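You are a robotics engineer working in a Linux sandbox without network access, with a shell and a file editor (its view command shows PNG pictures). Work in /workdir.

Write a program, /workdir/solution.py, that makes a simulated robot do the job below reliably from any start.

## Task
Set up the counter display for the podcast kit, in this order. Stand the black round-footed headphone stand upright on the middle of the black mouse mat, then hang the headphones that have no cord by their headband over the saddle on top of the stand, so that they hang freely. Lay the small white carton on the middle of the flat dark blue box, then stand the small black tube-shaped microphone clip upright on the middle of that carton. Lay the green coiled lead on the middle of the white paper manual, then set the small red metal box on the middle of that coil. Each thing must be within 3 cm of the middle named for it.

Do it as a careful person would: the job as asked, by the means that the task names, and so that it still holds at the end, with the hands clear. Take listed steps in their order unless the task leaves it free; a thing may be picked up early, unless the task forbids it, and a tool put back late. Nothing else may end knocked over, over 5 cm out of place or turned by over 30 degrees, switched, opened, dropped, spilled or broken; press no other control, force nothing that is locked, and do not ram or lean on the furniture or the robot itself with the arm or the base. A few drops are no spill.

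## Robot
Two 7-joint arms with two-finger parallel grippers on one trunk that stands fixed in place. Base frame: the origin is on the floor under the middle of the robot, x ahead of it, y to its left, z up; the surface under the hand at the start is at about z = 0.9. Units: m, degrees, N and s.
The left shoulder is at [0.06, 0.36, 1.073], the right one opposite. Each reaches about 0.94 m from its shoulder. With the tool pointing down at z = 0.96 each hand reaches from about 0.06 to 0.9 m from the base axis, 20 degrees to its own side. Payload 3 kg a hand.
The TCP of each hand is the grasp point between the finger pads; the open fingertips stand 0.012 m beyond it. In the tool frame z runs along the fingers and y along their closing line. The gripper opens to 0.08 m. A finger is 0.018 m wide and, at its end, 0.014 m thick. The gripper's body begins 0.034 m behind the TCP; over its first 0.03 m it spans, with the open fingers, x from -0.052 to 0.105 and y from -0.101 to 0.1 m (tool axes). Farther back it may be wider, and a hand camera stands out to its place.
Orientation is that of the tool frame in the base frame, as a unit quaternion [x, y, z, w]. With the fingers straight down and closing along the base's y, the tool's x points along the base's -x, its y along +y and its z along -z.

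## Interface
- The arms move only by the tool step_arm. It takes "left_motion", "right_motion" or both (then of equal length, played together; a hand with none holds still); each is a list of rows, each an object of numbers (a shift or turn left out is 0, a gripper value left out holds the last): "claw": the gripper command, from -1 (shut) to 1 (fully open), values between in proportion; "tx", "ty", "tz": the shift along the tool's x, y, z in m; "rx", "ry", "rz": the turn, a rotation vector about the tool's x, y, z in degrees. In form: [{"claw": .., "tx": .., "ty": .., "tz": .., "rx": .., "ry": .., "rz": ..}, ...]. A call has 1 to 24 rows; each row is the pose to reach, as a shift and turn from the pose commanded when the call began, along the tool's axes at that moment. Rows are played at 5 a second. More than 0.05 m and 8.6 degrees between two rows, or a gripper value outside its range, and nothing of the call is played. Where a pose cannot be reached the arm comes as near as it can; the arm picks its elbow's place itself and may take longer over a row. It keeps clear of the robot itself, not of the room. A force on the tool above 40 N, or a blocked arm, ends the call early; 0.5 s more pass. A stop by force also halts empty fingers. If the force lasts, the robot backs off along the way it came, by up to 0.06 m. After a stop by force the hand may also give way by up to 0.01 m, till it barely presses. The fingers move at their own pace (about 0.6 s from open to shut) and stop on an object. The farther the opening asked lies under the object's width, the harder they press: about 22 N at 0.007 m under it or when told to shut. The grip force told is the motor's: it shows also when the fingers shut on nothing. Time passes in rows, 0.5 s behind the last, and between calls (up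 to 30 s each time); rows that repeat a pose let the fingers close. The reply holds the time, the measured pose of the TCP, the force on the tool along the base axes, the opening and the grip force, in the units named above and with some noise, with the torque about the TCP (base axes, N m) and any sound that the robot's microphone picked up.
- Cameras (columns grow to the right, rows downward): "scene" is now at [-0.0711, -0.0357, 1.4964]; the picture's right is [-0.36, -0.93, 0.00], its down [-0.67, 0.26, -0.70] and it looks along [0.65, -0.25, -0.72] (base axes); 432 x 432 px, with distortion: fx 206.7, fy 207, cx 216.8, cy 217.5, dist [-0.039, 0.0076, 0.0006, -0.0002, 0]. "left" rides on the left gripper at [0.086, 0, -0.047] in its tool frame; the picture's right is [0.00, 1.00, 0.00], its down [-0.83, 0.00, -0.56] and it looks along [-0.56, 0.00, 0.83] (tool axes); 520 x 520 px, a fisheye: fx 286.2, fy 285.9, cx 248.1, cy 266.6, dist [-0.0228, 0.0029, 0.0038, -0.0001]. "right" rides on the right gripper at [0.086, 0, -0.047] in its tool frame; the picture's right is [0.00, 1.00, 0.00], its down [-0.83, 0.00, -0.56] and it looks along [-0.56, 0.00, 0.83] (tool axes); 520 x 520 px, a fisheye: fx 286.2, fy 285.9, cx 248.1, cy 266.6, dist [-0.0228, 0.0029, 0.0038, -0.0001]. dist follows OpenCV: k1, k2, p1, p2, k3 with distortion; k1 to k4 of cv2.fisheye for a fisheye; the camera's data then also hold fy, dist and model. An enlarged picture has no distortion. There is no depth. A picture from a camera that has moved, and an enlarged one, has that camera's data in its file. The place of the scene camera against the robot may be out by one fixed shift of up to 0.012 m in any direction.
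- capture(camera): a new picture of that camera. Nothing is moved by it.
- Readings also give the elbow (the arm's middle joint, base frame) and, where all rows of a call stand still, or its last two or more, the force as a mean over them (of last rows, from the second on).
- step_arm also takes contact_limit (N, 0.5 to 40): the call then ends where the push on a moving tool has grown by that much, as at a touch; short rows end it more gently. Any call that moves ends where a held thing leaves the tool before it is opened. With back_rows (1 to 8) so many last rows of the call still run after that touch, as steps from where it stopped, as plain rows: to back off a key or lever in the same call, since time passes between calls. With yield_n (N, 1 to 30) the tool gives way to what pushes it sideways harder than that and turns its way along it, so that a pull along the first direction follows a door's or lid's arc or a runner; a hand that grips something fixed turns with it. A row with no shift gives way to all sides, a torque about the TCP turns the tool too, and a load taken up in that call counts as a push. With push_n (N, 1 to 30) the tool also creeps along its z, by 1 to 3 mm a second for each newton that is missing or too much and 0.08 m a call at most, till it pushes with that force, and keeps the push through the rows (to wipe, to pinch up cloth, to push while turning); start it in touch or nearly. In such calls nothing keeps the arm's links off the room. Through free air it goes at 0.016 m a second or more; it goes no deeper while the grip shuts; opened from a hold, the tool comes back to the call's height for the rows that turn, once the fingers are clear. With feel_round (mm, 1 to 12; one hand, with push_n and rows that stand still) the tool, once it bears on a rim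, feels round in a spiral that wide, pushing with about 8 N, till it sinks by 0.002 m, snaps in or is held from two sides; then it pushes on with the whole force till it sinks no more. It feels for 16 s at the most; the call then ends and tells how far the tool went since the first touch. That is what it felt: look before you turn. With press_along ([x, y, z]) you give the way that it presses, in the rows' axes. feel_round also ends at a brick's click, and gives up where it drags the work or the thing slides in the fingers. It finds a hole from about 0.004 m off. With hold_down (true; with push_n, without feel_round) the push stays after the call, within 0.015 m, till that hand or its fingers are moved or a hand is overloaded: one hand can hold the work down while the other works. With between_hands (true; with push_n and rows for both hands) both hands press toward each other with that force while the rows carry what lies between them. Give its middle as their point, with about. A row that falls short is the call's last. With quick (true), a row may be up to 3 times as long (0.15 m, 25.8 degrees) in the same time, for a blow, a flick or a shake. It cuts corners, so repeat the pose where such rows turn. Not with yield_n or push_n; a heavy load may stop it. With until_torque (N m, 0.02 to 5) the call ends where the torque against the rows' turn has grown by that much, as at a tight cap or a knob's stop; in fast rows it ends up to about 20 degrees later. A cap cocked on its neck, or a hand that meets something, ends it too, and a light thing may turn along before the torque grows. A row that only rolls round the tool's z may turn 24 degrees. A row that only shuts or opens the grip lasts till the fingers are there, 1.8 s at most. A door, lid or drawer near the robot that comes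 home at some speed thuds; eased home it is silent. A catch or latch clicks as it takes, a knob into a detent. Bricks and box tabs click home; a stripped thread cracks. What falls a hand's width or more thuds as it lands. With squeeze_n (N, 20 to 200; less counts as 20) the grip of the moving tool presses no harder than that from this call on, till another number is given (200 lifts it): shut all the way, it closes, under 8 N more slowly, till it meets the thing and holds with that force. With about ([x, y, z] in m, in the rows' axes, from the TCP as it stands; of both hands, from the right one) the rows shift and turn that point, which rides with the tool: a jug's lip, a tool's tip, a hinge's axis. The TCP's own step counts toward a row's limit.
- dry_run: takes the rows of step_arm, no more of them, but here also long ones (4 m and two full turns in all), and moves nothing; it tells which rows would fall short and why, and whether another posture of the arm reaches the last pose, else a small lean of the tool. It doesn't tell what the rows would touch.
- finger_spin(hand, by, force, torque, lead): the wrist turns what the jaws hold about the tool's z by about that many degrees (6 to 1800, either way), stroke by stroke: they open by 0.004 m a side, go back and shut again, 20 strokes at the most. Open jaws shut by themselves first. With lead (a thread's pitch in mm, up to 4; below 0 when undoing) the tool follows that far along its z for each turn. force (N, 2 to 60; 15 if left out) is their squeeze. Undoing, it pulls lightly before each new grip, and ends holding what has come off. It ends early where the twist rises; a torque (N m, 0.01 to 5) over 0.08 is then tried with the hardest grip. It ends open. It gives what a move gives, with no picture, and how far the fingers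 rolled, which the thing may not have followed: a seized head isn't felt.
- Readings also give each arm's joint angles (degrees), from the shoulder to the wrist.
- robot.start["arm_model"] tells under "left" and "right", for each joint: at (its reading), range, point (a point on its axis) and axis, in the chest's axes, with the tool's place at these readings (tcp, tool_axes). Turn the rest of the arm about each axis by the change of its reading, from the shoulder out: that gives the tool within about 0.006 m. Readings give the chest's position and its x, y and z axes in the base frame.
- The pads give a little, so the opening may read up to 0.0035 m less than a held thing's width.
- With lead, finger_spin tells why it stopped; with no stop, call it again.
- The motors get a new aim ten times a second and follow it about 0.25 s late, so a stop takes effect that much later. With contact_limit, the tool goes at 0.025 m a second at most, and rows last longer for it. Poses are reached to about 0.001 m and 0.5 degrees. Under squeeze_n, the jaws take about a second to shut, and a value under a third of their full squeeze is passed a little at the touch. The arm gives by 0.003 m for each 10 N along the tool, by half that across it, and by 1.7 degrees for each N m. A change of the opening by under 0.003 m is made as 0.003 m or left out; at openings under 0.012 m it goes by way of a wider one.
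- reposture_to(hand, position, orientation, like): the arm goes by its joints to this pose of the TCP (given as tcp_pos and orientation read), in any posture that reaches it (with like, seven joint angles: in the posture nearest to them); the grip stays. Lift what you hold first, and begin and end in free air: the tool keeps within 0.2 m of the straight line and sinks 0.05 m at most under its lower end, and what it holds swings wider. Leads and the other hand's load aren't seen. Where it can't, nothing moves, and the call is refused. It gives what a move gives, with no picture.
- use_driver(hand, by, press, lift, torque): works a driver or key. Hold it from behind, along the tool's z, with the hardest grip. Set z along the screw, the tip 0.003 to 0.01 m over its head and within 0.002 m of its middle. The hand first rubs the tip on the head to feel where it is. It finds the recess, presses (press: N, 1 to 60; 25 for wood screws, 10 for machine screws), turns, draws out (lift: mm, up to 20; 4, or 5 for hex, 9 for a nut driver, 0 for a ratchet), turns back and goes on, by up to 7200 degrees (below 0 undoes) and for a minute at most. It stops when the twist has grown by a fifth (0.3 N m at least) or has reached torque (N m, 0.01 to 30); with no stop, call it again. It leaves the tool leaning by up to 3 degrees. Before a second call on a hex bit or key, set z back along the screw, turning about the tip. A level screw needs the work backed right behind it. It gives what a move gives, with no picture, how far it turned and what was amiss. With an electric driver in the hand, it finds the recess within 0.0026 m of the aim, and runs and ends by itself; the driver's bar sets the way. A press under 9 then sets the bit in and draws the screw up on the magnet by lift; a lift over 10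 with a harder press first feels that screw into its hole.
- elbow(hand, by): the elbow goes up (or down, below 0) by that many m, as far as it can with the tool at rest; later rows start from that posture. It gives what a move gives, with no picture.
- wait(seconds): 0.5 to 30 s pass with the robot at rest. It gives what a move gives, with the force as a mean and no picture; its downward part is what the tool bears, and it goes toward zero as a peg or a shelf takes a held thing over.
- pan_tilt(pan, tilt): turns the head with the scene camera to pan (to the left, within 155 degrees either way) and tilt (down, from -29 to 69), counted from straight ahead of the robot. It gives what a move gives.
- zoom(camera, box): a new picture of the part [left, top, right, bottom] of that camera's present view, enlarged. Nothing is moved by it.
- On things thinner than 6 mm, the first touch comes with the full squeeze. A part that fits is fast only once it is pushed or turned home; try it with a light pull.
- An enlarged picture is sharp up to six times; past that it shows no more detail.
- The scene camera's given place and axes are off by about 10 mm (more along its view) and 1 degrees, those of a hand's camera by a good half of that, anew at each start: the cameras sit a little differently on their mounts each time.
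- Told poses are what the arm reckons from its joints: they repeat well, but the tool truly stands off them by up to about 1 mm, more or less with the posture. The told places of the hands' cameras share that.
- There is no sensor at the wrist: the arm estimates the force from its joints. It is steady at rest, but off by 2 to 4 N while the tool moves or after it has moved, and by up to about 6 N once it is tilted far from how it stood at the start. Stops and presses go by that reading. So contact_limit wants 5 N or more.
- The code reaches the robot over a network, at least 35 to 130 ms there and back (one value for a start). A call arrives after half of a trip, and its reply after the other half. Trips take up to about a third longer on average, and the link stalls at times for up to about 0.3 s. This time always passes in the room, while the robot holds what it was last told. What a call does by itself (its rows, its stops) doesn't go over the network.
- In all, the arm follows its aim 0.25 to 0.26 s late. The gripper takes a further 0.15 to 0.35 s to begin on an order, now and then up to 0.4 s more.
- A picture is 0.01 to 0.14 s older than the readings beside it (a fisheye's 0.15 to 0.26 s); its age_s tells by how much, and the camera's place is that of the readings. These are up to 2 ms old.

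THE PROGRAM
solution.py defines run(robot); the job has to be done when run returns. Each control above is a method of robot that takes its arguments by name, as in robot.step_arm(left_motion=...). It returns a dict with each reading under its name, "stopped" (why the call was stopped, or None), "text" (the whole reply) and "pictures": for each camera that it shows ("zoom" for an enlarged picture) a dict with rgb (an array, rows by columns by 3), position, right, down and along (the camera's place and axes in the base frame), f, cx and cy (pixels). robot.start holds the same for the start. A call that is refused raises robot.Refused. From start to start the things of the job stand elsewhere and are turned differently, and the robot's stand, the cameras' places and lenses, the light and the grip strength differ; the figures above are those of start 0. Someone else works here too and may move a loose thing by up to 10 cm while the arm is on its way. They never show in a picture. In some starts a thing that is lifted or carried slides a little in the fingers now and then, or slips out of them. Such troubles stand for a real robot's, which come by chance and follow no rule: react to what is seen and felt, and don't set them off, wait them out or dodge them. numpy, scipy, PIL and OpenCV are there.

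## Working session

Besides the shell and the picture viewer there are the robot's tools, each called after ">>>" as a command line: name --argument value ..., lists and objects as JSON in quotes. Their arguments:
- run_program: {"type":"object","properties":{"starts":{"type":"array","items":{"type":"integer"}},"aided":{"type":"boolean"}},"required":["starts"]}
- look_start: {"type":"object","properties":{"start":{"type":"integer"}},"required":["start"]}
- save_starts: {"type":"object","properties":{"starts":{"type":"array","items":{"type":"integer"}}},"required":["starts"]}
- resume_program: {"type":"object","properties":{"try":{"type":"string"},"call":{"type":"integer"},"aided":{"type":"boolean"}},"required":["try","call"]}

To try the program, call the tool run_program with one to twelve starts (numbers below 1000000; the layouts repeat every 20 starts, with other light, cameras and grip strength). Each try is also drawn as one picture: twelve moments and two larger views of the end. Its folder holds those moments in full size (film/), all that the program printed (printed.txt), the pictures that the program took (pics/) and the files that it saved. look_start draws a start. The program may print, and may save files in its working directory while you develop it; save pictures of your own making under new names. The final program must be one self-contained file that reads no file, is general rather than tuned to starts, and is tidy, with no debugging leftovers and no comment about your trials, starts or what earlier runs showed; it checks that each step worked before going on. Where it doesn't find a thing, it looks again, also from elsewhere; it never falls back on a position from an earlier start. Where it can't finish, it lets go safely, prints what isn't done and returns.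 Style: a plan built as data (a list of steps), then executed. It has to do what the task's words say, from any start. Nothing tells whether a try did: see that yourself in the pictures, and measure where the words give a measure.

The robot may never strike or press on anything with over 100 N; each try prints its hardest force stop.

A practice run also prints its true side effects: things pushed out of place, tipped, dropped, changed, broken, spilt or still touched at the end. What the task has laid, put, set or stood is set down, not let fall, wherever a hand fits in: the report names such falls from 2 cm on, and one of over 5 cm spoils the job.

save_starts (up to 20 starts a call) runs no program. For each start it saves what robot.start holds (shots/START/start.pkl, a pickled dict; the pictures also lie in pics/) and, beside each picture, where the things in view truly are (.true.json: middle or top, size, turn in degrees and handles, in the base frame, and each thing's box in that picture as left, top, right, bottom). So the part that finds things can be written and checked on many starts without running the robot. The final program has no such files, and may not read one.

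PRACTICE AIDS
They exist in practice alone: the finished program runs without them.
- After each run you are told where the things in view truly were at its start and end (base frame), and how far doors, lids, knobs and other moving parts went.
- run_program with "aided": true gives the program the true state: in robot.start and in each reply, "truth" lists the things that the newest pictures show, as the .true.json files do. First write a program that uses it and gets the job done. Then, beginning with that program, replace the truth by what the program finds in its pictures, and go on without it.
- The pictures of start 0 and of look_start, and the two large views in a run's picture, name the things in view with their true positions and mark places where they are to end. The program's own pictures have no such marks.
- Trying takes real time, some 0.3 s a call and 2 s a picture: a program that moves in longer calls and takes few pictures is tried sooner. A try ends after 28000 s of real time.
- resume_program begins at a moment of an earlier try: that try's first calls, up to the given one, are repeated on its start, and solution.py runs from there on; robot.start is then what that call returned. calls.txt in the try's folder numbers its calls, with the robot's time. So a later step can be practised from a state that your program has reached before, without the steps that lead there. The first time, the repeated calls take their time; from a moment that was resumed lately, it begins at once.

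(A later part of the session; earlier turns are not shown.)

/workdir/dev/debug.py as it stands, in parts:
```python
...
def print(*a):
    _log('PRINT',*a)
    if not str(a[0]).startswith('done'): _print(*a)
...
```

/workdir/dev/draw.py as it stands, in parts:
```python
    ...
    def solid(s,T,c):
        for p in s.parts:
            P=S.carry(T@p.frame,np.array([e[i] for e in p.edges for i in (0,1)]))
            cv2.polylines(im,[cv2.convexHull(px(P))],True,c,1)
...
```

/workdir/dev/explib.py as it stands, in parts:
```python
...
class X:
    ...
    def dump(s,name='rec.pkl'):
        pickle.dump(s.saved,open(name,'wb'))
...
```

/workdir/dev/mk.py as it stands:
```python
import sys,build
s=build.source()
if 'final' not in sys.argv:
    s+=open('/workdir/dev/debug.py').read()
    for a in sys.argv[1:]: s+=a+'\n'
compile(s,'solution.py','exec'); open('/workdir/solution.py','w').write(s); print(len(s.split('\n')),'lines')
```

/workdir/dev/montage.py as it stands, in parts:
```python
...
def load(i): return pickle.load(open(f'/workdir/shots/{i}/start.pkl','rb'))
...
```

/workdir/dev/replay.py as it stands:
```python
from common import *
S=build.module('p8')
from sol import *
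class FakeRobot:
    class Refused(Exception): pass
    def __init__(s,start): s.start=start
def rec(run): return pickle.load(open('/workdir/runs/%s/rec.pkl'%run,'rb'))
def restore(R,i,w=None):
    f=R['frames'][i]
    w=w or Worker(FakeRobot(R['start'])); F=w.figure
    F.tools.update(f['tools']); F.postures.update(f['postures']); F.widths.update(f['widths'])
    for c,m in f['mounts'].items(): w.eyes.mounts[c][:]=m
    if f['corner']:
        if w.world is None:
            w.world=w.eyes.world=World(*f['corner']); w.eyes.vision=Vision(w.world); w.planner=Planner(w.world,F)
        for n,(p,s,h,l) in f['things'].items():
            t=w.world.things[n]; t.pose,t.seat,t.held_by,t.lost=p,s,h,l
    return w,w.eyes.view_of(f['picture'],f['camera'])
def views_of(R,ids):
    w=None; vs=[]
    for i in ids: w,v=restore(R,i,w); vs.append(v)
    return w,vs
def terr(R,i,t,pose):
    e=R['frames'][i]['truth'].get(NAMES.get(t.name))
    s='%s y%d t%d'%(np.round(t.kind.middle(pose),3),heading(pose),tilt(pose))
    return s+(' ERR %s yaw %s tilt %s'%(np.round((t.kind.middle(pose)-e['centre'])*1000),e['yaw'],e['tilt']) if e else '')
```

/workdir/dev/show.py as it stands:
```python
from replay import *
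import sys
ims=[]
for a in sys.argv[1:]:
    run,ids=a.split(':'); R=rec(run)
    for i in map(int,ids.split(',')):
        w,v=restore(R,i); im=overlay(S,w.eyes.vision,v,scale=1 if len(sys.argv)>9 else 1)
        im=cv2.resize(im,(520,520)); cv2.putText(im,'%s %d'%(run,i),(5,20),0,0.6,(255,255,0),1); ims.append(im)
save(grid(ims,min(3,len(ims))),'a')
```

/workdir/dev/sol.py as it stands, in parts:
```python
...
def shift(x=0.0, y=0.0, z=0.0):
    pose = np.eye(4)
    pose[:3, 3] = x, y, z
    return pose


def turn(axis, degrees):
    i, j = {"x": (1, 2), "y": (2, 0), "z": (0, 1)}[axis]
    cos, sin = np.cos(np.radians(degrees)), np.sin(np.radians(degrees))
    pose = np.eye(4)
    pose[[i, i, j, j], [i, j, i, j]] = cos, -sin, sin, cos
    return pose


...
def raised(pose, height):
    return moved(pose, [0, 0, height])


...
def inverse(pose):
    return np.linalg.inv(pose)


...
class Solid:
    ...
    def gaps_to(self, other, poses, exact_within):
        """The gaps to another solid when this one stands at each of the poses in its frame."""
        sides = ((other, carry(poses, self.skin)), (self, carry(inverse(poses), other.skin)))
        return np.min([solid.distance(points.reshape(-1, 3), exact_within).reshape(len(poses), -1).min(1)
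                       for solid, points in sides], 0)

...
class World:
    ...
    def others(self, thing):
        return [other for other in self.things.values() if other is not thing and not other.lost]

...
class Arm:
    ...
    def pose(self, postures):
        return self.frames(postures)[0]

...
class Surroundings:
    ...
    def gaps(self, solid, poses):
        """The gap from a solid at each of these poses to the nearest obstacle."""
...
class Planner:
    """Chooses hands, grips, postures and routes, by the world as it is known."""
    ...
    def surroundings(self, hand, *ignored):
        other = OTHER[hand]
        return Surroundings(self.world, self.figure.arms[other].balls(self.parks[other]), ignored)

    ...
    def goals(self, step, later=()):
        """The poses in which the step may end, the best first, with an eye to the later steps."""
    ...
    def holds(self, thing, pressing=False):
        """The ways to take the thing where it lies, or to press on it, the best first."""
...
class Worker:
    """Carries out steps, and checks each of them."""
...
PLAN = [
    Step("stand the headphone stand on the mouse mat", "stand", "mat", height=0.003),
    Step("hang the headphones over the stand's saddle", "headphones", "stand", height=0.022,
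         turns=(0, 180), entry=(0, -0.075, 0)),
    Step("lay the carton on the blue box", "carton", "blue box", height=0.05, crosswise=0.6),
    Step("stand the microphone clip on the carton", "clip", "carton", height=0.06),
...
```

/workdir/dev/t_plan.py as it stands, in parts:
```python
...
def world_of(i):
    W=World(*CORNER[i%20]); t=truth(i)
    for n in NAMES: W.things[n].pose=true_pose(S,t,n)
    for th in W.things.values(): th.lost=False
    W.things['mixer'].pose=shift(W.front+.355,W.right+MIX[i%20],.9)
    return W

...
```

```bash
cd /workdir/dev; ./odd 026_start6{0,1,3,4,5,6,7,8,9}; ./lg 026_start62 125 170 | cut -c1-150 | grep -v 'step\|repo'
```

```text
== 026_start60
{left 45} {right 46} {scene 47} #121 REVIEWED 1 0 0 1 2 5
== 026_start61
#69 follow clip LOST q 0.00 n 50 moved 0 mm 0 at [0.372 0.509 0.935] y28 t0 ERR 25 -92 0 a0 (tilt 0)
#70 PRINT stand the microphone clip on the carton: clip not where it was
#74 LOCATE clip q 0.97 v 3 at [0.347 0.601 0.936] y-3 t0 ERR 0 0 1 a0 (tilt 0)
#130 REVIEWED 1 1 1 1 3 1
== 026_start63
#38 follow stand LOST q 0.64 n 53 moved 0 mm 0 at [0.414 0.004 1.014] y43 t0 ERR -1 -1 0 a-1 (tilt 0)
#41 LOCATE stand q 0.83 v 3 at [0.413 0.005 1.014] y44 t0 ERR -2 0 0 a0 (tilt 0)
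#51 CHOOSE carton -> blue box left cost 1.1/7.2 lean 15 h 3
#61 follow blue box q 0.85 n 60 moved 10 mm 0 at [ 0.752 -0.135 0.925] y108 t0 ERR 2 -10 0 a0 (tilt 0)
#69 CHOOSE clip -> carton right cost 0.1/5.3 lean 15 h 3
#99 PRINT lay the coiled lead on the manual: coil slipped in the fingers
#103 LOCATE coil q 0.93 v 3 at [ 0.67 -0.511 0.915] y41 t0 ERR 1 -1 0 a8 (tilt 0)
#121 follow manual LOST q 0.80 n 329 moved 10 mm 1 at [ 0.391 -0.502 0.906] y92 t0 ERR 1 -1 -1 a1 (tilt 2)
#121 LOCATE manual q 0.80 v 3 at [ 0.391 -0.502 0.906] y91 t0 ERR 1 -1 -1 a1 (tilt 2)
#123 LOCATE manual q 0.82 v 4 at [ 0.39 -0.503 0.907] y91 t0 ERR 0 -2 0 a1 (tilt 2)
#123 CHOOSE red box -> coil right cost 4.8/6.1 lean 0 h 3
#141 REVIEWED 2 3 12 1 9 4
== 026_start64
#58 PRINT lay the carton on the blue box: carton slipped in the fingers
#62 LOCATE carton q 0.98 v 3 at [0.577 0.187 0.93 ] y0 t0 ERR -4 -1 0 a0 (tilt 0)
#91 held clip q 0.82 n 24 moved 7 mm 2 at [ 0.58 -0.122 1.06 ] y-16 t1 ERR 0 -1 3 a0 (tilt 1)
#110 PRINT lay the coiled lead on the manual: coil slipped in the fingers
#114 LOCATE coil q 0.90 v 3 at [ 0.556 -0.618 0.916] y3 t0 ERR -2 3 1 a-2 (tilt 0)
#118 follow coil LOST q 0.12 n 275 moved 0 mm 0 at [ 0.559 -0.621 0.916] y3 t0 ERR 49 50 1 a5 (tilt 0)
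#119 PRINT lay the coiled lead on the manual: coil not where it was
#123 LOCATE coil q 0.95 v 3 at [ 0.489 -0.694 0.915] y0 t0 ERR 1 -1 0 a4 (tilt 0)
#160 REVIEWED 4 3 0 1 3 3
== 026_start65
#20 PRINT stand the headphone stand on the mouse mat: stand slipped in the fingers
#24 LOCATE stand q 0.99 v 3 at [0.332 0.1 1.011] y107 t0 ERR -1 0 0 a0 (tilt 0)
#63 CHOOSE carton -> blue box right cost 2.9/5.9 lean 14 h 7
{left 51} {right 52} {scene 53} #136 REVIEWED 3 1 2 3 4 3
== 026_start66
#120 follow coil LOST q 0.79 n 618 moved 2 mm 2 at [ 0.442 -0.663 0.928] y-6 t2 ERR -1 1 2 a1 (tilt 2)
#120 LOCATE coil q 0.79 v 3 at [ 0.443 -0.663 0.928] y-5 t2 ERR 0 1 2 a2 (tilt 2)
#122 LOCATE coil q 0.82 v 4 at [ 0.443 -0.664 0.927] y-5 t2 ERR 0 0 1 a2 (tilt 2)
#122 REVIEWED 3 2 1 2 4 2
== 026_start67
#57 follow blue box LOST q 0.00 n 28 moved 0 mm 0 at [ 0.751 -0.332 0.925] y18 t0 ERR 4 -1 0 a1 (tilt 0)
#60 LOCATE blue box q 0.75 v 3 at [ 0.753 -0.332 0.924] y19 t0 ERR 6 -1 -1 a1 (tilt 0)
#123 REVIEWED 1 1 5 1 7 1
== 026_start68
#65 CHOOSE clip -> counter left cost 0.1/1.3 lean 14 h 3
#130 held red box q 0.84 n 27 moved 8 mm 13 at [ 0.43 -0.666 0.966] y141 t12 ERR -1 -1 -8 a-1 (tilt 2)
#138 REVIEWED 2 1 1 0 3 3
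== 026_start69
#121 REVIEWED 2 2 1 2 4 3
{right 63} #126 follow red box q 0.92 n 54 moved 0 mm 0 at [ 0.743 -0.43 0.912] y12 t0 ERR 2 -2 0 a0 (tilt 0)
#129 wait r [ 0.728 -0.441 0.96 ] w 0.0 g 15.1 F [0.4, -0.1, 0.6] 
#130 PRINT set the red box on the coil: red box slipped in the fingers
{left 64} {right 65} {scene 66} #134 seek red box 0.25 q 0.95 n 114 at [ 0.743 -0.427 0.911] y12 t0 ERR 3 1 -1 a0 (tilt 0)
#134 LOCATE red box q 0.95 v 3 at [ 0.743 -0.427 0.911] y12 t0 ERR 3 1 -1 a0 (tilt 0)
#134 REVIEWED 1 1 inf inf 1 inf
#134 CHOOSE red box -> coil right cost 2.7/3.8 lean 0 h 3
{right 67} #136 follow red box q 0.93 n 62 moved 3 mm 1 at [ 0.742 -0.43 0.913] y13 t0 ERR 2 -2 1 a0 (tilt 0)
{right 68} #138 follow red box q 0.93 n 62 moved 1 mm 0 at [ 0.742 -0.43 0.912] y13 t0 ERR 2 -2 0 a0 (tilt 0)
{right 69} #141 follow red box q 0.91 n 53 moved 1 mm 0 at [ 0.743 -0.429 0.912] y13 t0 ERR 3 -1 0 a0 (tilt 0)
#144 wait r [ 0.729 -0.44 0.96 ] w 0.0 g 15.7 F [0.8, 0.7, -0.5] 
#145 PRINT set the red box on the coil: red box slipped in the fingers
{left 70} {right 71} {scene 72} #149 seek red box 0.25 q 0.95 n 114 at [ 0.742 -0.427 0.911] y13 t0 ERR 2 1 -1 a1 (tilt 0)
#149 LOCATE red box q 0.95 v 3 at [ 0.742 -0.427 0.911] y13 t0 ERR 2 1 -1 a1 (tilt 0)
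#149 REVIEWED 1 1 inf inf 1 inf
#149 CHOOSE red box -> coil right cost 2.6/3.8 lean 0 h 3
{right 73} #151 follow red box q 0.93 n 62 moved 3 mm 0 at [ 0.741 -0.429 0.913] y13 t0 ERR 1 -1 1 a1 (tilt 0)
{right 74} #153 follow red box q 0.93 n 62 moved 0 mm 0 at [ 0.742 -0.429 0.912] y13 t0 ERR 2 -1 0 a1 (tilt 0)
{right 75} #156 follow red box q 0.90 n 47 moved 1 mm 0 at [ 0.742 -0.429 0.912] y13 t0 ERR 2 -1 0 a0 (tilt 0)
{right 76} #160 held red box q 0.62 n 35 moved 0 mm 0 at [ 0.362 -0.73 0.973] y12 t2 ERR 1 -2 0 a0 (tilt 2)
#160 follow coil q 0.93 n 173 moved 3 mm 2 at [ 0.36 -0.731 0.927] y-140 t2 ERR 2 -1 1 a1 (tilt 2)
#162 lowered True dz 1.2
{left 77} {right 78} {scene 79} #168 follow coil q 0.83 n 604 moved 4 mm 0 at [ 0.361 -0.728 0.927] y-140 t2 ERR 2 1 1 a0 (tilt 2)
#168 REVIEWED 1 1 inf inf 2 6
#168 PRINT done: stand the headphone stand on the mouse mat
#168 PRINT done: hang the headphones over the stand's saddle
#168 PRINT NOT DONE: lay the carton on the blue box
#168 PRINT NOT DONE: stand the microphone clip on the carton
#168 PRINT done: lay the coiled lead on the manual
#168 PRINT done: set the red box on the coil
```

```bash
cd /workdir/dev; grep -n "def removal\|def righting\|self.righting\|planner.removal" parts/*; ./lg 026_start62 124 162 | cut -c1-150 | grep 'step\|wait'; python - <<'E'
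import pickle
R=pickle.load(open('/workdir/runs/026_start62/rec.pkl','rb'))
for c,k,r in R['calls']:
    if r['stopped'] and 'left the tool' in r['stopped']: print(r['text'][:600]); print('--')
E
```

```text
parts/p5_planner.py:288:                        second = self.transfer(thing, base, self.goals(step)) or self.righting(thing)
parts/p5_planner.py:294:    def righting(self, thing):
parts/p5_planner.py:342:    def removal(self, thing, base):
parts/p7_worker.py:164:        freeing = self.planner.removal(thing, base) or self.planner.slide(thing)
#124 step r rows 2 [ 0.742 -0.43 0.969] w 0.0724 g 0.1 F [-0.2, 1.1, 0.7] 
#125 step r rows 9 guard [ 0.743 -0.429 0.926] w 0.0724 g 0.1 F [-0.9, 0.9, 1.0] 
#127 step r rows 2 [ 0.743 -0.429 0.926] w 0.0496 g 19.5 F [-1.4, 1.2, 1.1] 
#128 step r rows 24 [ 0.728 -0.441 0.96 ] w 0.0 g 15.6 F [-0.1, 0.3, 0.8] STOP4 the held thing left the tool
#129 wait r [ 0.728 -0.441 0.96 ] w 0.0 g 15.1 F [0.4, -0.1, 0.6] 
#130 step r rows 8 [ 0.728 -0.441 1.085] w 0.0 g 15.8 F [-0.3, -0.4, 0.1] 
#137 step r rows 4 [ 0.742 -0.43 0.98 ] w 0.0716 g 0.1 F [-0.1, 0.2, 0.5] 
#139 step r rows 2 [ 0.742 -0.43 0.968] w 0.0716 g 0.1 F [0.7, 0.0, 0.8] 
#140 step r rows 9 guard [ 0.742 -0.43 0.925] w 0.0716 g 0.1 F [0.6, -0.4, -0.5] 
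#142 step r rows 2 [ 0.742 -0.43 0.925] w 0.0496 g 19.8 F [-0.1, 0.3, 0.1] 
#143 step r rows 24 [ 0.729 -0.44 0.96 ] w 0.0372 g 0.2 F [-0.3, 0.5, -0.5] STOP4 the held thing left the tool
#144 wait r [ 0.729 -0.44 0.96 ] w 0.0 g 15.7 F [0.8, 0.7, -0.5] 
#145 step r rows 8 [ 0.729 -0.441 1.085] w 0.0 g 15.4 F [0.2, 0.2, -0.1] 
#152 step r rows 4 [ 0.741 -0.43 0.982] w 0.0716 g 0.2 F [-0.9, 0.6, -0.1] 
#154 step r rows 2 [ 0.741 -0.43 0.968] w 0.0716 g 0.0 F [-0.4, 0.0, 0.4] 
#155 step r rows 9 guard [ 0.742 -0.429 0.925] w 0.0716 g 0.0 F [0.2, 0.2, 0.3] 
#157 step r rows 2 [ 0.742 -0.429 0.925] w 0.0496 g 20.3 F [1.6, -0.2, 0.4] 
#158 step r rows 24 [ 0.394 -0.706 0.988] w 0.0496 g 19.8 F [0.7, 0.6, -2.0] 
#159 step r rows 5 [ 0.362 -0.73 0.986] w 0.0496 g 19.7 F [0.7, 0.5, -2.6] 
#161 step r rows 2 [ 0.36 -0.734 0.981] w 0.0496 g 19.7 F [-1.1, 0.5, -1.9] 
#162 step r rows 15 guard [ 0.36 -0.734 0.966] w 0.0496 g 20.0 F [0.6, 0.2, 0.2] STOP11 touch
clock: 114.1
left_tcp_pos: [0.38, 0.32, 1.4201]
left_orientation: [0.344, 0.939, 0.002, 0.0]
left_ft_force: [-0.8, 0.8, 1.7]
left_ft_torque: [0.08, -0.03, 0.19]
left_width: 0.06
left_grip_force: 0.0
left_joint angles: [7.7, -28.5, -0.3, 93.5, -0.4, 115.0, -32.9]
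left_elbow: [-0.0183, 0.3709, 1.39]
right_tcp_pos: [0.6125, -0.0025, 1.0195]
right_orientation: [0.794, -0.608, 0.001, 0.002]
right_ft_force: [-0.8, 0.8, 1.1]
right_ft_torque: [-0.09, -0.03, 0.08]
right_width: 0.0
right_grip_force: 15.6
right_joint angles: [31.7, 21.7, 1.5, 96.6, -0.8, 61.8, -71.7]
right_elbow: [0.2231, -0.2572, 1.3362
--
clock: 140.6
left_tcp_pos: [0.38, 0.3201, 1.42]
left_orientation: [0.344, 0.939, 0.002, 0.0]
left_ft_force: [-1.0, -1.1, 2.2]
left_ft_torque: [0.27, -0.11, 0.1]
left_width: 0.06
left_grip_force: 0.1
left_joint angles: [7.7, -28.5, -0.2, 93.5, -0.4, 115.0, -32.9]
left_elbow: [-0.0183, 0.3709, 1.39]
right_tcp_pos: [0.6259, -0.1492, 1.0195]
right_orientation: [0.888, -0.454, -0.033, 0.064]
right_ft_force: [-0.2, 1.3, 0.5]
right_ft_torque: [-0.2, -0.01, 0.09]
right_width: 0.0104
right_grip_force: 0.0
right_joint angles: [19.7, 16.8, 1.4, 102.4, -2.6, 68.8, -103.7]
right_elbow: [0.2189, -0.301, 1.3
--
clock: 239.1
left_tcp_pos: [0.38, 0.3199, 1.42]
left_orientation: [0.344, 0.939, 0.002, -0.001]
left_ft_force: [-1.1, -0.3, 0.8]
left_ft_torque: [0.04, -0.14, 0.14]
left_width: 0.06
left_grip_force: 0.0
left_joint angles: [7.8, -28.5, -0.3, 93.5, -0.4, 115.0, -32.9]
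left_elbow: [-0.0183, 0.3709, 1.39]
right_tcp_pos: [0.7281, -0.441, 0.9601]
right_orientation: [-0.109, 0.994, 0.004, 0.001]
right_ft_force: [-0.1, 0.3, 0.8]
right_ft_torque: [-0.13, -0.07, 0.11]
right_width: 0.0
right_grip_force: 15.6
right_joint angles: [-7.7, 27.9, 0.8, 96.2, 0.2, 55.9, -19.6]
right_elbow: [0.2792, -0.388, 1.313
--
clock: 259.8
left_tcp_pos: [0.3796, 0.32, 1.4203]
left_orientation: [0.344, 0.939, 0.002, 0.0]
left_ft_force: [-0.4, -0.1, -0.2]
left_ft_torque: [0.17, 0.05, 0.18]
left_width: 0.06
left_grip_force: 0.2
left_joint angles: [7.8, -28.5, -0.3, 93.5, -0.4, 115.0, -32.9]
left_elbow: [-0.0183, 0.3709, 1.39]
right_tcp_pos: [0.7293, -0.4404, 0.96]
right_orientation: [-0.117, 0.993, 0.003, 0.001]
right_ft_force: [-0.3, 0.5, -0.5]
right_ft_torque: [-0.1, 0.03, -0.03]
right_width: 0.0372
right_grip_force: 0.2
right_joint angles: [-7.5, 28.1, 0.6, 95.8, 0.1, 56.1, -20.4]
right_elbow: [0.2799, -0.388, 1.313
--
```

```bash
cd /workdir/dev; cat > t_clipfall.py <<'E'
# offline: how often has a lying clip no grip, and what is next to it?
from t_plan import *
from replay import FakeRobot
rng=np.random.default_rng(5); k=3; st=PLAN[k]; bad=0; n=0; out=[]
for i in range(int(sys.argv[1]),int(sys.argv[2])):
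    w=Worker(FakeRobot(load(i))); W=w.world=world_of(i); P=w.planner=Planner(W,w.figure); th,ba=W.things[st.thing],W.things[st.base]
    for j in range(k): W.things[PLAN[j].thing].pose=P.goals(PLAN[j],PLAN[j+1:])[0].pose
    a,b=th.pose[:2,3].copy(),ba.pose[:2,3]
    for _ in range(12):
        while True:
            xy=a+(b-a)*rng.uniform(0,.8)**1.5+rng.normal(0,.06,2)
            th.pose=shift(*xy,.9)@turn('z',rng.uniform(0,360))@th.kind.rests[-1]
            if xy[0]>W.front+.04 and P.surroundings('left',th).gaps(th.kind.solid,raised(th.pose,.001)[None])[0]>0.001: break
        n+=1
        if not P.holds(th):
            bad+=1
            g=sorted((th.kind.solid.gaps_to(o.kind.solid,inverse(o.pose)@th.pose[None],0.1)[0],o.name) for o in W.others(th))[:2]
            print(i,xy.round(2),['%s %.0f'%(nm,1000*d) for d,nm in g],flush=True); out.append((i,{t.name:t.pose for t in W.things.values()}))
print(bad,'of',n); pickle.dump(out,open('/tmp/clipbad%s.pkl'%sys.argv[1],'wb'))
E
(python t_clipfall.py 0 10 > /tmp/s1.txt & python t_clipfall.py 10 20 > /tmp/s2.txt; wait); cat /tmp/s1.txt /tmp/s2.txt; grep -l "clip slipped" /workdir/runs/*/log.txt | wc -l; grep -h "slipped in" /workdir/runs/02[2-6]*/log.txt | sed 's/.*: //' | sort | uniq -c; grep -h "LOCATE clip" /workdir/runs/0{19,20,21,22,24,26}*/log.txt | cut -c1-130
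```

```text
0 [ 0.47 -0.16] ['mat 3', 'headphones 8']
1 [0.5  0.06] ['mat 6', 'headphones 26']
2 [ 0.52 -0.04] ['mat 7', 'headphones 27']
2 [0.44 0.07] ['mat 0', 'stand 38']
2 [0.52 0.07] ['mat 29', 'headphones 71']
8 [0.53 0.37] ['mixer 16', 'mat 370']
6 of 120
11 [0.56 0.04] ['mat 2', 'headphones 21']
13 [0.57 0.07] ['blue box 34', 'mat 54']
14 [ 0.82 -0.09] ['blue box 18', 'carton 60']
18 [ 0.52 -0.11] ['mat 2', 'headphones 9']
4 of 120
6
      5 carton slipped in the fingers
      8 coil slipped in the fingers
      5 red box slipped in the fingers
      1 stand slipped in the fingers
[196.5 #119]   LOCATE clip  q 0.97 v 3 at [0.431 0.311 0.918] y-70 t89 ERR -1 -2 1 a0 (tilt 87) 0.3s
[216.9 #134]   LOCATE clip  q 0.97 v 3 at [0.414 0.327 0.918] y-78 t89 ERR -1 -1 1 a0 (tilt 87) 0.7s
[258.7 #139]   LOCATE clip  q 0.95 v 3 at [ 0.62  -0.19   0.919] y19 t89 ERR 0 0 1 a0 (tilt 79) 0.4s
[238.4 #118]   LOCATE clip  q 0.96 v 3 at [0.677 0.062 0.916] y74 t89 ERR 0 2 -1 a0 (tilt 87) 0.4s
[135.1 #75]   LOCATE clip  q 0.96 v 3 at [0.301 0.127 0.935] y2 t0 ERR -1 1 0 a0 (tilt 0) 0.5s
[140.2 #75]   LOCATE clip  q 0.96 v 3 at [0.47  0.655 0.936] y0 t0 ERR -1 1 1 a0 (tilt 0) 0.6s
[218.8 #126]   LOCATE clip  q 0.96 v 3 at [0.606 0.078 0.935] y-4 t0 ERR -3 3 0 a0 (tilt 0) 0.4s
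[130.5 #74]   LOCATE clip  q 0.97 v 3 at [0.347 0.601 0.936] y-3 t0 ERR 0 0 1 a0 (tilt 0) 0.3s
```

```bash
cd /workdir/dev; python mk.py "_RESUME=('026_start62',35)"; sed -n 78,86p /workdir/runs/026_start62/calls.txt | cut -c1-120
```

```text
2270 lines
78 156.2 s reposture_to
79 156.3 s capture
80 160.7 s reposture_to
81 160.8 s capture
82 160.9 s capture
83 161.1 s capture
84 171.4 s capture
85 171.5 s capture
86 171.6 s capture
```

>>> resume_program --try "026_start62" --call 83 --aided true

```text
start 62: the program ran to its end; ended at 398 s after 131 calls; force stops 0; side effects: mic carton tipped; picture: runs/027_start62/film.png
truly, at the start (base frame, m): headphone stand middle [0.29, 0.165, 1.011], turned 40.0 degrees; mouse mat middle [0.397, -0.042, 0.901], turned -163.0 degrees; spare headphones middle [0.38, -0.398, 1.004], turned -122.0 degrees; headphone stand saddle top [0.29, 0.165, 1.121], turned 40.0 degrees; microphone carton middle [0.599, 0.101, 0.93], turned 0.0 degrees; adapter box middle [0.641, -0.262, 0.925], turned -128.0 degrees; microphone clip middle [0.435, 0.23, 0.935], turned -74.0 degrees; coiled lead middle [0.68, -0.707, 0.915], turned -136.0 degrees; manual middle [0.361, -0.728, 0.907], turned 159.0 degrees; direct box middle [0.741, -0.428, 0.912], turned -168.0 degrees
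truly, at the end (base frame, m): headphone stand middle [0.397, -0.041, 1.014], turned 18.0 degrees; mouse mat middle [0.397, -0.042, 0.901], turned -163.0 degrees; spare headphones middle [0.397, -0.043, 1.032], turned -162.0 degrees; headphone stand saddle top [0.397, -0.042, 1.124], turned 18.0 degrees; microphone carton middle [0.645, -0.262, 0.98], turned 83.0 degrees; adapter box middle [0.641, -0.262, 0.925], turned -128.0 degrees; microphone clip middle [0.643, -0.262, 1.045], turned -57.0 degrees; coiled lead middle [0.359, -0.73, 0.926], turned -141.0 degrees; manual middle [0.361, -0.729, 0.906], turned 159.0 degrees; direct box middle [0.36, -0.731, 0.953], turned -164.0 degrees
truly, parts that move: rear case latch turns from 0 (shut) to 80 (open) degrees: -0 at the start, -0 to -0 on the way, -0 at the end; channel four level knob turns from 0 (shut) to 270 (open) degrees: 110 at the start, 110 to 110 on the way, 110 at the end; channel three level knob turns from 0 (shut) to 270 (open) degrees: 160 at the start, 160 to 160 on the way, 160 at the end; channel four bass knob turns from 0 (shut) to 270 (open) degrees: 70 at the start, 70 to 70 on the way, 70 at the end; channel two level knob turns from 0 (shut) to 270 (open) degrees: 135 at the start, 135 to 135 on the way, 135 at the end; channel three bass knob turns from 0 (shut) to 270 (open) degrees: 110 at the start, 110 to 110 on the way, 110 at the end; channel four treble knob turns from 0 (shut) to 270 (open) degrees: 135 at the start, 135 to 135 on the way, 135 at the end; channel four input slides from 0 (shut) to 0 (open) mm: -0 at the start, -0 to -0 on the way, -0 at the end
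lay the carton on the blue box: carton slipped in the fingers
```

```bash
cd /workdir/dev; ./lg 027_start62 0 75 | cut -c1-170 | grep -v 'step\|repo'
```

```text
#1 wait r [ 0.38 -0.5 1.42] w 0.0 g 15.4 F [0.6, 0.6, -0.4] 
{left 0} {right 1} {scene 2} #4 REVIEWED 1 1 inf inf inf inf
#4 CHOOSE carton -> counter right cost 0.1/8.4 lean 0 h 13
{right 3} #6 follow carton q 0.88 n 86 moved 2 mm 0 at [ 0.669 -0.064 0.936] y113 t89 ERR 1 1 1 a88 (tilt 90)
{right 4} #8 follow carton q 0.91 n 106 moved 1 mm 0 at [ 0.668 -0.064 0.936] y-65 t90 ERR 0 1 1 a88 (tilt 90)
{right 5} #11 follow carton q 0.86 n 30 moved 2 mm 1 at [ 0.669 -0.064 0.935] y164 t90 ERR 1 1 0 a-42 (tilt 90)
{right 6} #15 held carton q 0.67 n 13 moved 0 mm 0 at [ 0.434 -0.411 1.002] y151 t89 ERR 21 -11 -11 a0 (tilt 90)
#17 lowered True dz -4.1
{left 7} {right 8} {scene 9} #23 follow carton LOST q 0.24 n 318 moved 0 mm 0 at [ 0.434 -0.411 0.98 ] y151 t90 ERR 47 -25 0 a0 (tilt 90)
#23 seek carton 0.25 q 0.97 n 313 at [ 0.388 -0.385 0.98 ] y-29 t89 ERR 1 1 0 a-1 (tilt 90)
#23 LOCATE carton q 0.97 v 3 at [ 0.388 -0.385 0.98 ] y-29 t89 ERR 1 1 0 a-1 (tilt 90)
#23 REVIEWED 1 1 inf inf inf inf
#23 CHOOSE carton -> counter right cost 3.1/4.9 lean 14 h 3
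{right 10} #25 follow carton q 0.92 n 116 moved 2 mm 1 at [ 0.387 -0.386 0.982] y-28 t89 ERR 0 0 2 a0 (tilt 90)
{right 11} #27 follow carton q 0.86 n 116 moved 0 mm 0 at [ 0.388 -0.387 0.982] y-27 t89 ERR 1 -1 2 a0 (tilt 90)
{right 12} #30 follow carton q 0.77 n 66 moved 3 mm 1 at [ 0.389 -0.387 0.98 ] y-29 t90 ERR 2 -1 0 a-1 (tilt 90)
#33 wait r [ 0.412 -0.415 1.074] w 0.0 g 14.3 F [-0.8, -0.5, -0.4] 
#34 PRINT lay the carton on the blue box: carton slipped in the fingers
{left 13} {right 14} {scene 15} #38 seek carton 0.25 q 0.97 n 314 at [ 0.385 -0.392 0.979] y-33 t89 ERR 2 0 -1 a-3 (tilt 90)
#38 LOCATE carton q 0.97 v 3 at [ 0.385 -0.392 0.979] y-33 t89 ERR 2 0 -1 a-3 (tilt 90)
#38 REVIEWED 1 1 inf inf inf inf
#38 CHOOSE carton -> counter right cost 3.2/5.3 lean 14 h 3
{right 16} #40 follow carton q 0.91 n 116 moved 2 mm 1 at [ 0.385 -0.393 0.982] y-32 t89 ERR 2 -1 2 a-1 (tilt 90)
{right 17} #42 follow carton q 0.89 n 116 moved 1 mm 1 at [ 0.385 -0.393 0.982] y-31 t89 ERR 2 -1 2 a0 (tilt 90)
{right 18} #45 follow carton q 0.80 n 66 moved 2 mm 1 at [ 0.385 -0.392 0.98 ] y-30 t89 ERR 2 0 0 a1 (tilt 90)
{right 19} #49 held carton q 0.93 n 96 moved 18 mm 15 at [ 0.445 -0.428 0.937] y-124 t13 ERR -15 9 -6 a-1 (tilt 171)
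#51 lowered True dz 10.1
{left 20} {right 21} {scene 22} #57 follow carton q 0.98 n 312 moved 19 mm 1 at [ 0.476 -0.445 0.93 ] y-122 t0 ERR 0 1 0 a0 (tilt 180)
#57 REVIEWED 1 1 inf inf inf inf
#57 CHOOSE carton -> blue box right cost 0.0/3.2 lean 0 h 3
{right 23} #59 follow carton q 0.95 n 116 moved 1 mm 0 at [ 0.476 -0.445 0.931] y-123 t0 ERR 0 1 1 a0 (tilt 180)
{right 24} #61 follow carton q 0.96 n 116 moved 1 mm 0 at [ 0.476 -0.444 0.931] y-123 t0 ERR 0 2 1 a0 (tilt 180)
{right 25} #64 follow carton q 0.69 n 53 moved 1 mm 0 at [ 0.476 -0.444 0.93 ] y-123 t0 ERR 0 2 0 a0 (tilt 180)
{right 26} #67 held carton q 0.88 n 55 moved 0 mm 0 at [ 0.642 -0.26 1.001] y-97 t0 ERR -2 1 0 a0 (tilt 180)
#67 follow blue box q 0.67 n 34 moved 2 mm 0 at [ 0.643 -0.262 0.925] y52 t0 ERR 2 0 0 a1 (tilt 0)
#69 lowered True dz -0.2
{left 27} {right 28} {scene 29} #75 REVIEWED 1 1 3 inf inf inf
#75 CHOOSE clip -> carton right cost 0.0/4.2 lean 0 h 13
```

```bash
cd /workdir/dev; cat parts/p3_vision.py
```

```text
# ------------------------------------------------------------------------------------------------
# Vision
# ------------------------------------------------------------------------------------------------

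COARSE = 4  # pixels per cell of the masks of a picture
LENS_HALF_ANGLE = 57
MISTAKEN_FOR = {"dark": ("slate",), "blue": ("slate", "dark"), "slate": ("dark", "blue", "green")}
REACHES = (0.016, 0.012, 0.008, 0.005, 0.003, 0.002)  # how far edges are sought, round by round
HAND_MOUNT_SPREAD = np.r_[0.004, 0.004, 0.007, np.radians([0.45] * 3)]
MOUNT_SPREAD = {"left": HAND_MOUNT_SPREAD, "right": HAND_MOUNT_SPREAD,
                "scene": np.r_[0.008, 0.008, 0.014, np.radians([0.8] * 3)]}


def colour_maps(image):
    """For each colour, how well each pixel fits it (0 to 1), judged against the counter's wood."""
    sample = image[::3, ::3].reshape(-1, 3)
    red, green, blue = sample.T
    wooden = (red > 1.12 * blue) & (green > 50) & (green > 0.75 * red) & (green < 1.08 * red)
    wood = np.float32([145, 130, 105])
    if wooden.sum() > 200:
        paleness = blue[wooden] / red[wooden]
        wood = np.median(sample[wooden][paleness < np.quantile(paleness, 0.3) + 0.06], 0)
    relative = image / wood
    red, green, blue = np.moveaxis(np.log(relative + 0.04), 2, 0)
    maps = {
        "blue": ramp(1.5 * blue - 0.5 * red - green, 0.75, 1.05) * ramp(relative[..., 2], 0.3, 0.45),
        "green": ramp(green - (red + blue) / 2, 0.06, 0.3),
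        "red": ramp(red - green, 0.2, 0.5),
        "white": np.interp(blue - red, [0.03, 0.25, 0.5], [0, 0.5, 1]) * ramp(relative[..., 0], 0.35, 0.6),
    }
    maps["slate"] = ramp(relative[..., 0], 0.65, 0.3)
    maps["dark"] = maps["slate"] * (1 - maps["blue"]) * (1 - maps["green"]) * (1 - maps["red"])
    maps["blue"] += 0.55 * maps["dark"]  # glossy sides show hardly any colour
    return {name: values.astype(np.float32) for name, values in maps.items()}


def sample_at(image, pixels):
    """Interpolated values of an image at pixels (rows, columns, 2); zero outside it."""
    return cv2.remap(image, pixels.astype(np.float32), None, cv2.INTER_LINEAR)


class View:
    """A picture with its camera. `mount` is the camera's learnt offset, shared by its pictures."""

    def __init__(self, picture, camera, mount):
        self.picture, self.camera, self.mount = picture, camera, mount
        self.image = cv2.GaussianBlur(picture["rgb"].astype(np.float32), (0, 0), 0.7)
        self.maps = colour_maps(self.image)
        self.size = np.array(picture["rgb"].shape[1::-1])
        self.focal = np.array([picture["f"], picture.get("fy", picture["f"])])
        self.middle = np.array([picture["cx"], picture["cy"]])
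        self.update()
        columns, rows = (np.arange(COARSE / 2 - 0.5, n, COARSE) for n in self.size)
        self.cells = np.stack(np.meshgrid(columns, rows), -1)
        self.local_rays = self.unproject(self.cells.reshape(-1, 2))
        self.clear = np.ones(self.cells.shape[:2], np.float32)
        self.hide(self.local_rays[:, 2] < np.cos(np.radians(LENS_HALF_ANGLE)))

    def update(self):
        told = np.array([self.picture[key] for key in ("right", "down", "along")], float)
        self.position = self.picture["position"] + self.mount[:3] @ told
        self.axes = rotation_matrix(self.mount[3:]).T @ told

    def distort(self, local):
        model, k = self.picture.get("model"), self.picture.get("dist")
        if model == "fisheye":
            radius = np.maximum(length(local[..., :2]), 1e-9)
            angle = np.arctan2(radius, local[..., 2])
            scale = angle * np.polyval([k[3], k[2], k[1], k[0], 1], angle ** 2) / radius
            return local[..., :2] * scale[..., None]
        flat = np.clip(local[..., :2] / np.maximum(local[..., 2:], 1e-6), -3, 3)
        if model == "radial":
            return flat * np.polyval([k[4], k[1], k[0], 1], length(flat) ** 2)[..., None]
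        return flat

    def project(self, points):
        return self.middle + self.focal * self.distort((points - self.position) @ self.axes.T)

    def unproject(self, pixels):
        """Unit rays in the camera's axes through these pixels."""
        flat = (pixels - self.middle) / self.focal
        angles = np.linspace(0, 1.5 if self.picture.get("model") == "fisheye" else 1.2, 300)
        radii = self.distort(np.c_[np.sin(angles), 0 * angles, np.cos(angles)])[:, 0]
        angle = np.interp(length(flat), np.maximum.accumulate(radii), angles)
        return np.c_[unit(flat) * np.sin(angle)[:, None], np.cos(angle)]

    @property
    def rays(self):
        return self.local_rays @ self.axes

    def hide(self, cells):
        """Marks cells, and those next to them, as telling nothing about the counter."""
        covered = cells.reshape(self.clear.shape).astype(np.uint8)
        self.clear[cv2.dilate(covered, np.ones((3, 3))) > 0] = 0

    def cell_values(self, cells, pixels):
        return sample_at(cells, (pixels + 0.5) / COARSE - 0.5)

    def shows(self, points):
        return self.cell_values(self.clear, self.project(points)[None])[0] > 0.5


@dataclass
class Outline:
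    """Points on the outline of a thing's parts of one colour, with the way out of it in a view."""
    view: View
    colour: str
    points: np.ndarray
    outward: np.ndarray
    contrasted: np.ndarray


@dataclass
class Sighting:
    """A pose fitted from a seat; the share of its outline that is borne out, and of how many points."""
    pose: np.ndarray
    seat: np.ndarray
    quality: float
    tested: float


UNSEEN = Sighting(None, None, 0, 0)


def strongest_step(views, axis, places, across):
    """Among places along a base axis, the one at which the counter begins over the dark floor."""
    grid = np.stack(np.meshgrid(places, across, [COUNTER_TOP], indexing="ij"), -1)[:, :, 0]
    grid = grid[..., [axis, 1 - axis, 2]]
    rise = np.zeros(len(places) - 6)
    for view in views:
        pixels = view.project(grid)
        dark, clear = sample_at(view.maps["slate"], pixels), view.cell_values(view.clear, pixels)
        rise += ((dark[:-6] - dark[6:]) * clear[6:] * clear[:-6]).sum(1)
    rise = np.convolve(rise, [1, 2, 3, 2, 1], "same") / 9
    return places[3 + rise.argmax()], rise.max() / len(across)


class Vision:
    """Finds things in views, given what is known of the other things and of the counter."""

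    def __init__(self, world):
        self.world = world

    def confusing(self, thing, colour, view, rays):
        """Which rays end on something else that has this colour."""
        result = np.zeros(len(rays), bool)
        for other in self.world.others(thing):
            if other.kind.colour in (colour, *MISTAKEN_FOR.get(colour, ())):
                result |= np.isfinite(other.kind.solid.depth(other.pose, view.position, rays))
        if colour in ("dark", "slate", "white", "blue"):
            result |= ~self.world.ends_on_counter(view.position, rays)
        return result

    def outlines(self, thing, pose, views):
        """The parts of the thing's outline that the views should show."""
        for view, (colour, look) in itertools.product(views, thing.kind.looks.items()):
            sight = look.points - (view.position - pose[:3, 3]) @ pose[:3, :3]
            rim = np.flatnonzero((sight * look.first).sum(1) * (sight * look.second).sum(1) < 0)
            if len(rim):
                rim = rim[view.shows(carry(pose, look.points[rim]))]
            if len(rim) < 3:
                continue
            points = carry(pose, look.points[rim])
            normal = unit(np.cross(sight[rim], look.tangents[rim]))
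            normal *= np.sign((normal * (look.first + look.second)[rim]).sum(1))[:, None]
            normal = normal @ pose[:3, :3].T
            distance = length(points - view.position)
            margin = 0.0015 + 2 * distance / view.focal[0]
            rays = unit(points + normal * margin[:, None] - view.position)
            keep = np.isinf(look.depth(pose, view.position, rays))
            covers = [(other.kind.solid, other.pose) for other in self.world.others(thing)]
            if len(look.parts) < len(thing.kind.solid.parts):
                covers.append((thing.kind.solid, pose))
            for solid, place in covers:
                keep &= solid.depth(place, view.position, rays) > distance - 0.004
            if keep.sum() < 3:
                continue
            points, normal, rays = (points - normal * thing.kind.bevel)[keep], normal[keep], rays[keep]
            pixels = view.project(points)
            along = unit(view.project(points + 1e-4 * np.cross(normal, rays)) - pixels)
            outward = along[:, ::-1] * [1, -1]
            outward *= np.sign((outward * (view.project(points + 1e-4 * normal) - pixels)).sum(1))[:, None]
            yield Outline(view, colour, points, outward, ~self.confusing(thing, colour, view, rays))

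    @staticmethod
    def match(outline, reach):
        """For each point: pixels to the best edge within reach, its strength, pixels a metre."""
        view = outline.view
        scale = view.focal[0] / length(outline.points - view.position)
        limit = np.minimum(reach * scale + 2, 45)[:, None]
        shares = np.linspace(-1, 1, 31)
        steps, wing = limit * shares, np.maximum(limit / 12, 1.5 + 0.0005 * scale[:, None])
        pixels = view.project(outline.points)[:, None]

        def change(image):
            inner, outer = (sample_at(image, pixels + offsets[..., None] * outline.outward[:, None])
                            for offsets in (steps - wing, steps + wing))
            return inner - outer

        drop = change(view.maps[outline.colour])
        best = np.argmax(drop * (1 - 0.45 * np.abs(shares)), 1)[:, None]
        around = np.abs(steps - np.take_along_axis(steps, best, 1)) < 2 * wing
        contrast = length(change(view.image)) * around
        weights = np.maximum(contrast - 0.6 * contrast.max(1, keepdims=True), 0) + 1e-9
        return (steps * weights).sum(1) / weights.sum(1), np.take_along_axis(drop, best, 1)[:, 0], scale

    def equations(self, thing, pose, outline, reach):
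        """Weighted linear equations for the step of the thing's pose and of the camera's mount."""
        view = outline.view
        offset, strength, scale = self.match(outline, reach)
        points, pixels = outline.points, view.project(outline.points)
        slope = np.stack([((view.project(points + 1e-5 * axis) - pixels) * outline.outward).sum(1)
                          for axis in np.eye(3)], 1) / 1e-5
        noise = 1 + 0.001 * scale
        robust = 1 + (offset / (0.7 + 0.35 * reach * scale)) ** 2
        weight = (ramp(strength, 0.15, 0.7) * np.where(outline.contrasted, 1, 0.3)
                  / noise / np.sqrt(robust) / thing.kind.roughness)[:, None]
        of_thing = np.c_[slope, np.cross(points - thing.kind.middle(pose), slope)]
        of_camera = -np.c_[slope @ view.axes.T, np.cross(points - view.position, slope) @ view.axes.T]
        return of_thing * weight, of_camera * weight, offset * weight[:, 0]

    @staticmethod
    def prior(thing, pose, start, spread, axes):
        """Equations that hold a pose near its start, by the spread along and about these axes."""
        drift = np.r_[thing.kind.middle(pose) - thing.kind.middle(start),
                      rotation_vector(pose[:3, :3] @ start[:3, :3].T)]
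        rows = np.kron(np.eye(2), axes.T) / np.r_[spread[:3], np.radians(spread[3:])][:, None]
        return rows, -rows @ drift

    @staticmethod
    def stepped(thing, pose, step):
        middle = thing.kind.middle(pose)
        swing = np.eye(4)
        swing[:3, :3] = rotation_matrix(step[3:])
        return shift(*(middle + step[:3])) @ swing @ shift(*-middle) @ pose

    def refine(self, thing, start, views, spread=None, axes=np.eye(3), reaches=REACHES):
        """The pose near start whose outline fits the views best."""
        pose, spread = start, thing.kind.spread if spread is None else spread
        for reach in reaches:
            blocks = [self.equations(thing, pose, outline, reach)[::2]
                      for outline in self.outlines(thing, pose, views)]
            blocks.append(self.prior(thing, pose, start, spread, axes))
            rows, values = np.vstack([b[0] for b in blocks]), np.hstack([b[1] for b in blocks])
            pose = self.stepped(thing, pose, np.linalg.solve(rows.T @ rows, rows.T @ values))
        return pose

    def calibrate(self, views, jaws):
        """Fits the things' poses and the cameras' offsets together, to the views of the counter
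        and to the jaws, which are pairs of a hand's open pads and a view of them."""
        things = self.world.others(None)
        starts = [thing.seated() for thing in things]
        every_view = views + [view for _, view in jaws]
        mounts = {view.camera: view.mount for view in every_view}
        slots = {key: slice(6 * i, 6 * i + 6)
                 for i, key in enumerate([thing.name for thing in things] + list(mounts))}
        for reach in (0.012, 0.01, 0.007, 0.005, 0.003, 0.003, 0.002):
            normal, right = np.zeros((6 * len(slots),) * 2), np.zeros(6 * len(slots))

            def add(values, blocks):
                for key, rows in blocks.items():
                    right[slots[key]] += rows.T @ values
                    for other, other_rows in blocks.items():
                        normal[slots[key], slots[other]] += rows.T @ other_rows

            for thing, start in zip(things, starts):
                rows, values = self.prior(thing, thing.pose, start, thing.kind.spread, np.eye(3))
                add(values, {thing.name: rows})
                for outline in self.outlines(thing, thing.pose, views):
                    of_thing, of_camera, values = self.equations(thing, thing.pose, outline, reach)
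                    add(values, {thing.name: of_thing, outline.view.camera: of_camera})
            for pads, view in jaws:
                for outline in self.outlines(pads, pads.pose, [view]):
                    _, of_camera, values = self.equations(pads, pads.pose, outline, reach * 0.6)
                    add(values, {view.camera: of_camera})
            for camera, mount in mounts.items():
                rows = np.diag(1 / MOUNT_SPREAD[camera])
                add(-rows @ mount, {camera: rows})
            step = np.linalg.solve(normal, right)
            for thing in things:
                thing.pose = self.stepped(thing, thing.pose, step[slots[thing.name]])
            for camera, mount in mounts.items():
                mount += step[slots[camera]]
            for view in every_view:
                view.update()

    def quality(self, thing, pose, views, slack=0.002):
        """The share of the outline that the views bear out, and how many points they test."""
        good = tested = 0.0
        for outline in self.outlines(thing, pose, views):
            view = outline.view
            _, strength, scale = self.match(outline, slack * thing.kind.roughness)
            inside = view.project(outline.points) - outline.outward * (1.5 + 0.002 * scale)[:, None]
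            filled = sample_at(view.maps[outline.colour], inside[None])[0] > 0.25
            edged = strength > 0.25
            good += (edged & outline.contrasted).sum() + 0.25 * (~outline.contrasted & filled).sum()
            tested += outline.contrasted.sum() + (~outline.contrasted * np.where(filled, 0.3, 1)).sum()
        return good / (tested + 5), tested

    def credible(self, thing, pose, views):
        """Whether the thing has room there, and some view would show a fair part of it in contrast."""
        colour = thing.kind.colour
        points = carry(pose, thing.kind.looks[colour].skin)
        return self.world.has_room(thing, pose) and any(
            np.mean(view.shows(points) & ~self.confusing(thing, colour, view, unit(points - view.position)))
            > 0.25 for view in views)

    def evidence(self, thing, view):
        """An image that is 1 where the thing may be, -1 where it is not, 0 where nothing is told."""
        rays = view.rays
        told = ~self.confusing(thing, thing.kind.colour, view, rays)
        for other in self.world.others(thing):
            if other.held_by:
                told &= np.isinf(other.kind.solid.depth(other.pose, view.position, rays))
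        told = cv2.erode(told.reshape(view.clear.shape).astype(np.float32), np.ones((2, 2)))
        told = cv2.resize(told * view.clear, tuple(view.size))
        return (2 * view.maps[thing.kind.colour] - 1) * told

    @staticmethod
    def candidates(kind, evidence, rest, level, bounds, count):
        """The likeliest poses of a thing that rests this way on this level, within the bounds."""
        cell, reach = kind.search_cell, kind.search_reach
        xs, ys = (np.arange(low - reach * cell, high + reach * cell, cell) for low, high in bounds)
        grid = np.stack(np.meshgrid(xs, ys, [level], indexing="ij"), -1)[:, :, 0]
        yaws = kind.yaws(rest, 12)
        scores = np.zeros((len(yaws),) + grid.shape[:2], np.float32)
        for height, template in kind.slices(rest):
            layers = [sample_at(image, view.project(grid + [0, 0, height])) for view, image in evidence]
            layer = sum(layers) / np.maximum(sum(np.abs(layer) > 0.01 for layer in layers), 1)
            for score, yaw in zip(scores, yaws):
                spin = cv2.getRotationMatrix2D((reach, reach), float(yaw), 1)
                score += cv2.filter2D(np.float32(layer), -1, cv2.warpAffine(template, spin, template.shape))
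        scores, grid = scores[:, reach:-reach, reach:-reach], grid[reach:-reach, reach:-reach]
        result, near = [], int(0.025 / cell)
        while len(result) < count and scores.size and scores.max() > 0.1:
            k, i, j = np.unravel_index(scores.argmax(), scores.shape)
            result.append((scores[k, i, j], shift(*grid[i, j]) @ turn("z", yaws[k]) @ rest))
            scores[np.arange(k - 2, k + 3) % len(yaws),
                   max(0, i - near):i + near + 1, max(0, j - near):j + near + 1] = 0
        return result

    def sighting(self, thing, seat, views, slack, spread=None, reaches=REACHES):
        """The fit that begins at this seat."""
        pose = self.refine(thing, seat, views, spread, reaches=reaches)
        return Sighting(pose, seat, *self.quality(thing, pose, views, slack))

    def loose_fit(self, thing, start, views, reaches):
        """The fit that begins at this pose, with the thing free to tilt."""
        pose = self.refine(thing, start, views, leeway(10), reaches=reaches)
        return Sighting(pose, pose, *self.quality(thing, pose, views))

    def askew(self, thing, sighting, views):
        """The sighting, or a clearly better one in which the thing leans on something."""
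        best, bar = sighting, self.sighting(thing, sighting.pose, views, 0.002).quality + 0.04
        for lean in [np.eye(4)] + [turn(axis, degrees) for axis in "xy" for degrees in (-15, 15)]:
            middle = thing.kind.middle(sighting.pose)
            start = shift(*middle) @ lean @ shift(*-middle) @ sighting.pose
            start = raised(start, max(COUNTER_TOP - thing.kind.bottom(start), 0))
            leaning = self.loose_fit(thing, start, views, REACHES[:2] + REACHES)
            if leaning.quality > bar and self.credible(thing, leaning.pose, views):
                best, bar = leaning, leaning.quality
        return best

    def best_twin(self, thing, sighting, views, slack):
        """The best of a sighting and of those with the thing turned so that it looks much the same."""
        seat = replace(thing, pose=sighting.pose, seat=sighting.seat).seated()
        twins = [self.sighting(thing, seat @ turn("z", yaw), views, slack) for yaw in thing.kind.twins]
        return max([sighting] + twins, key=lambda twin: twin.quality)

    def on_side(self, thing, view):
        """The sighting of a printed box as lying on its side, if a close view shows print on top."""
        kind = thing.kind
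        seats = [thing.seated() @ turn("z", yaw) @ kind.grounded(turn("y", 90)) for yaw in (0, 180)]
        sightings = [self.sighting(thing, seat, [view], 0.003) for seat in seats]
        heights = np.arange(0.002, kind.height - 0.001, 0.001)
        face = np.stack(np.meshgrid([-kind.solid.half[0]], np.arange(-0.05, 0.05, 0.001), heights), -1)[:, 0]
        pixels = view.project(carry(sightings[0].pose, face))
        shade = sample_at(view.image, pixels)[..., 0]
        ink = shade < 0.8 * cv2.morphologyEx(shade, cv2.MORPH_CLOSE, np.ones((15, 15)))
        ink &= view.cell_values(view.clear, pixels) > 0.5
        if ink[:, 6:-6].mean() < 0.04:
            return None
        return sightings[int(face[ink][:, 2].mean() > kind.height / 2)]

    def search(self, thing, views, floors, rests=(UPRIGHT,), slack=0.003):
        """The sighting on one of the floors that the views bear out best."""
        evidence = [(view, self.evidence(thing, view)) for view in views]
        guesses = sorted((guess for rest in rests for level, bounds in floors for guess in
                          self.candidates(thing.kind, evidence, rest, level, bounds, 4)),
                         key=lambda guess: -guess[0])
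        sightings = [self.sighting(thing, self.world.bedded(thing, guess), views, slack)
                     for score, guess in guesses[:4 + 2 * len(rests) * len(floors)]
                     if score > 0.6 * guesses[0][0]]
        return max((sighting for sighting in sightings if self.credible(thing, sighting.pose, views)),
                   key=lambda sighting: sighting.quality, default=UNSEEN)
```

```bash
cd /workdir/dev; python show.py 027_start62:3,6,10,11,19,24
```

```text
(no output)
```

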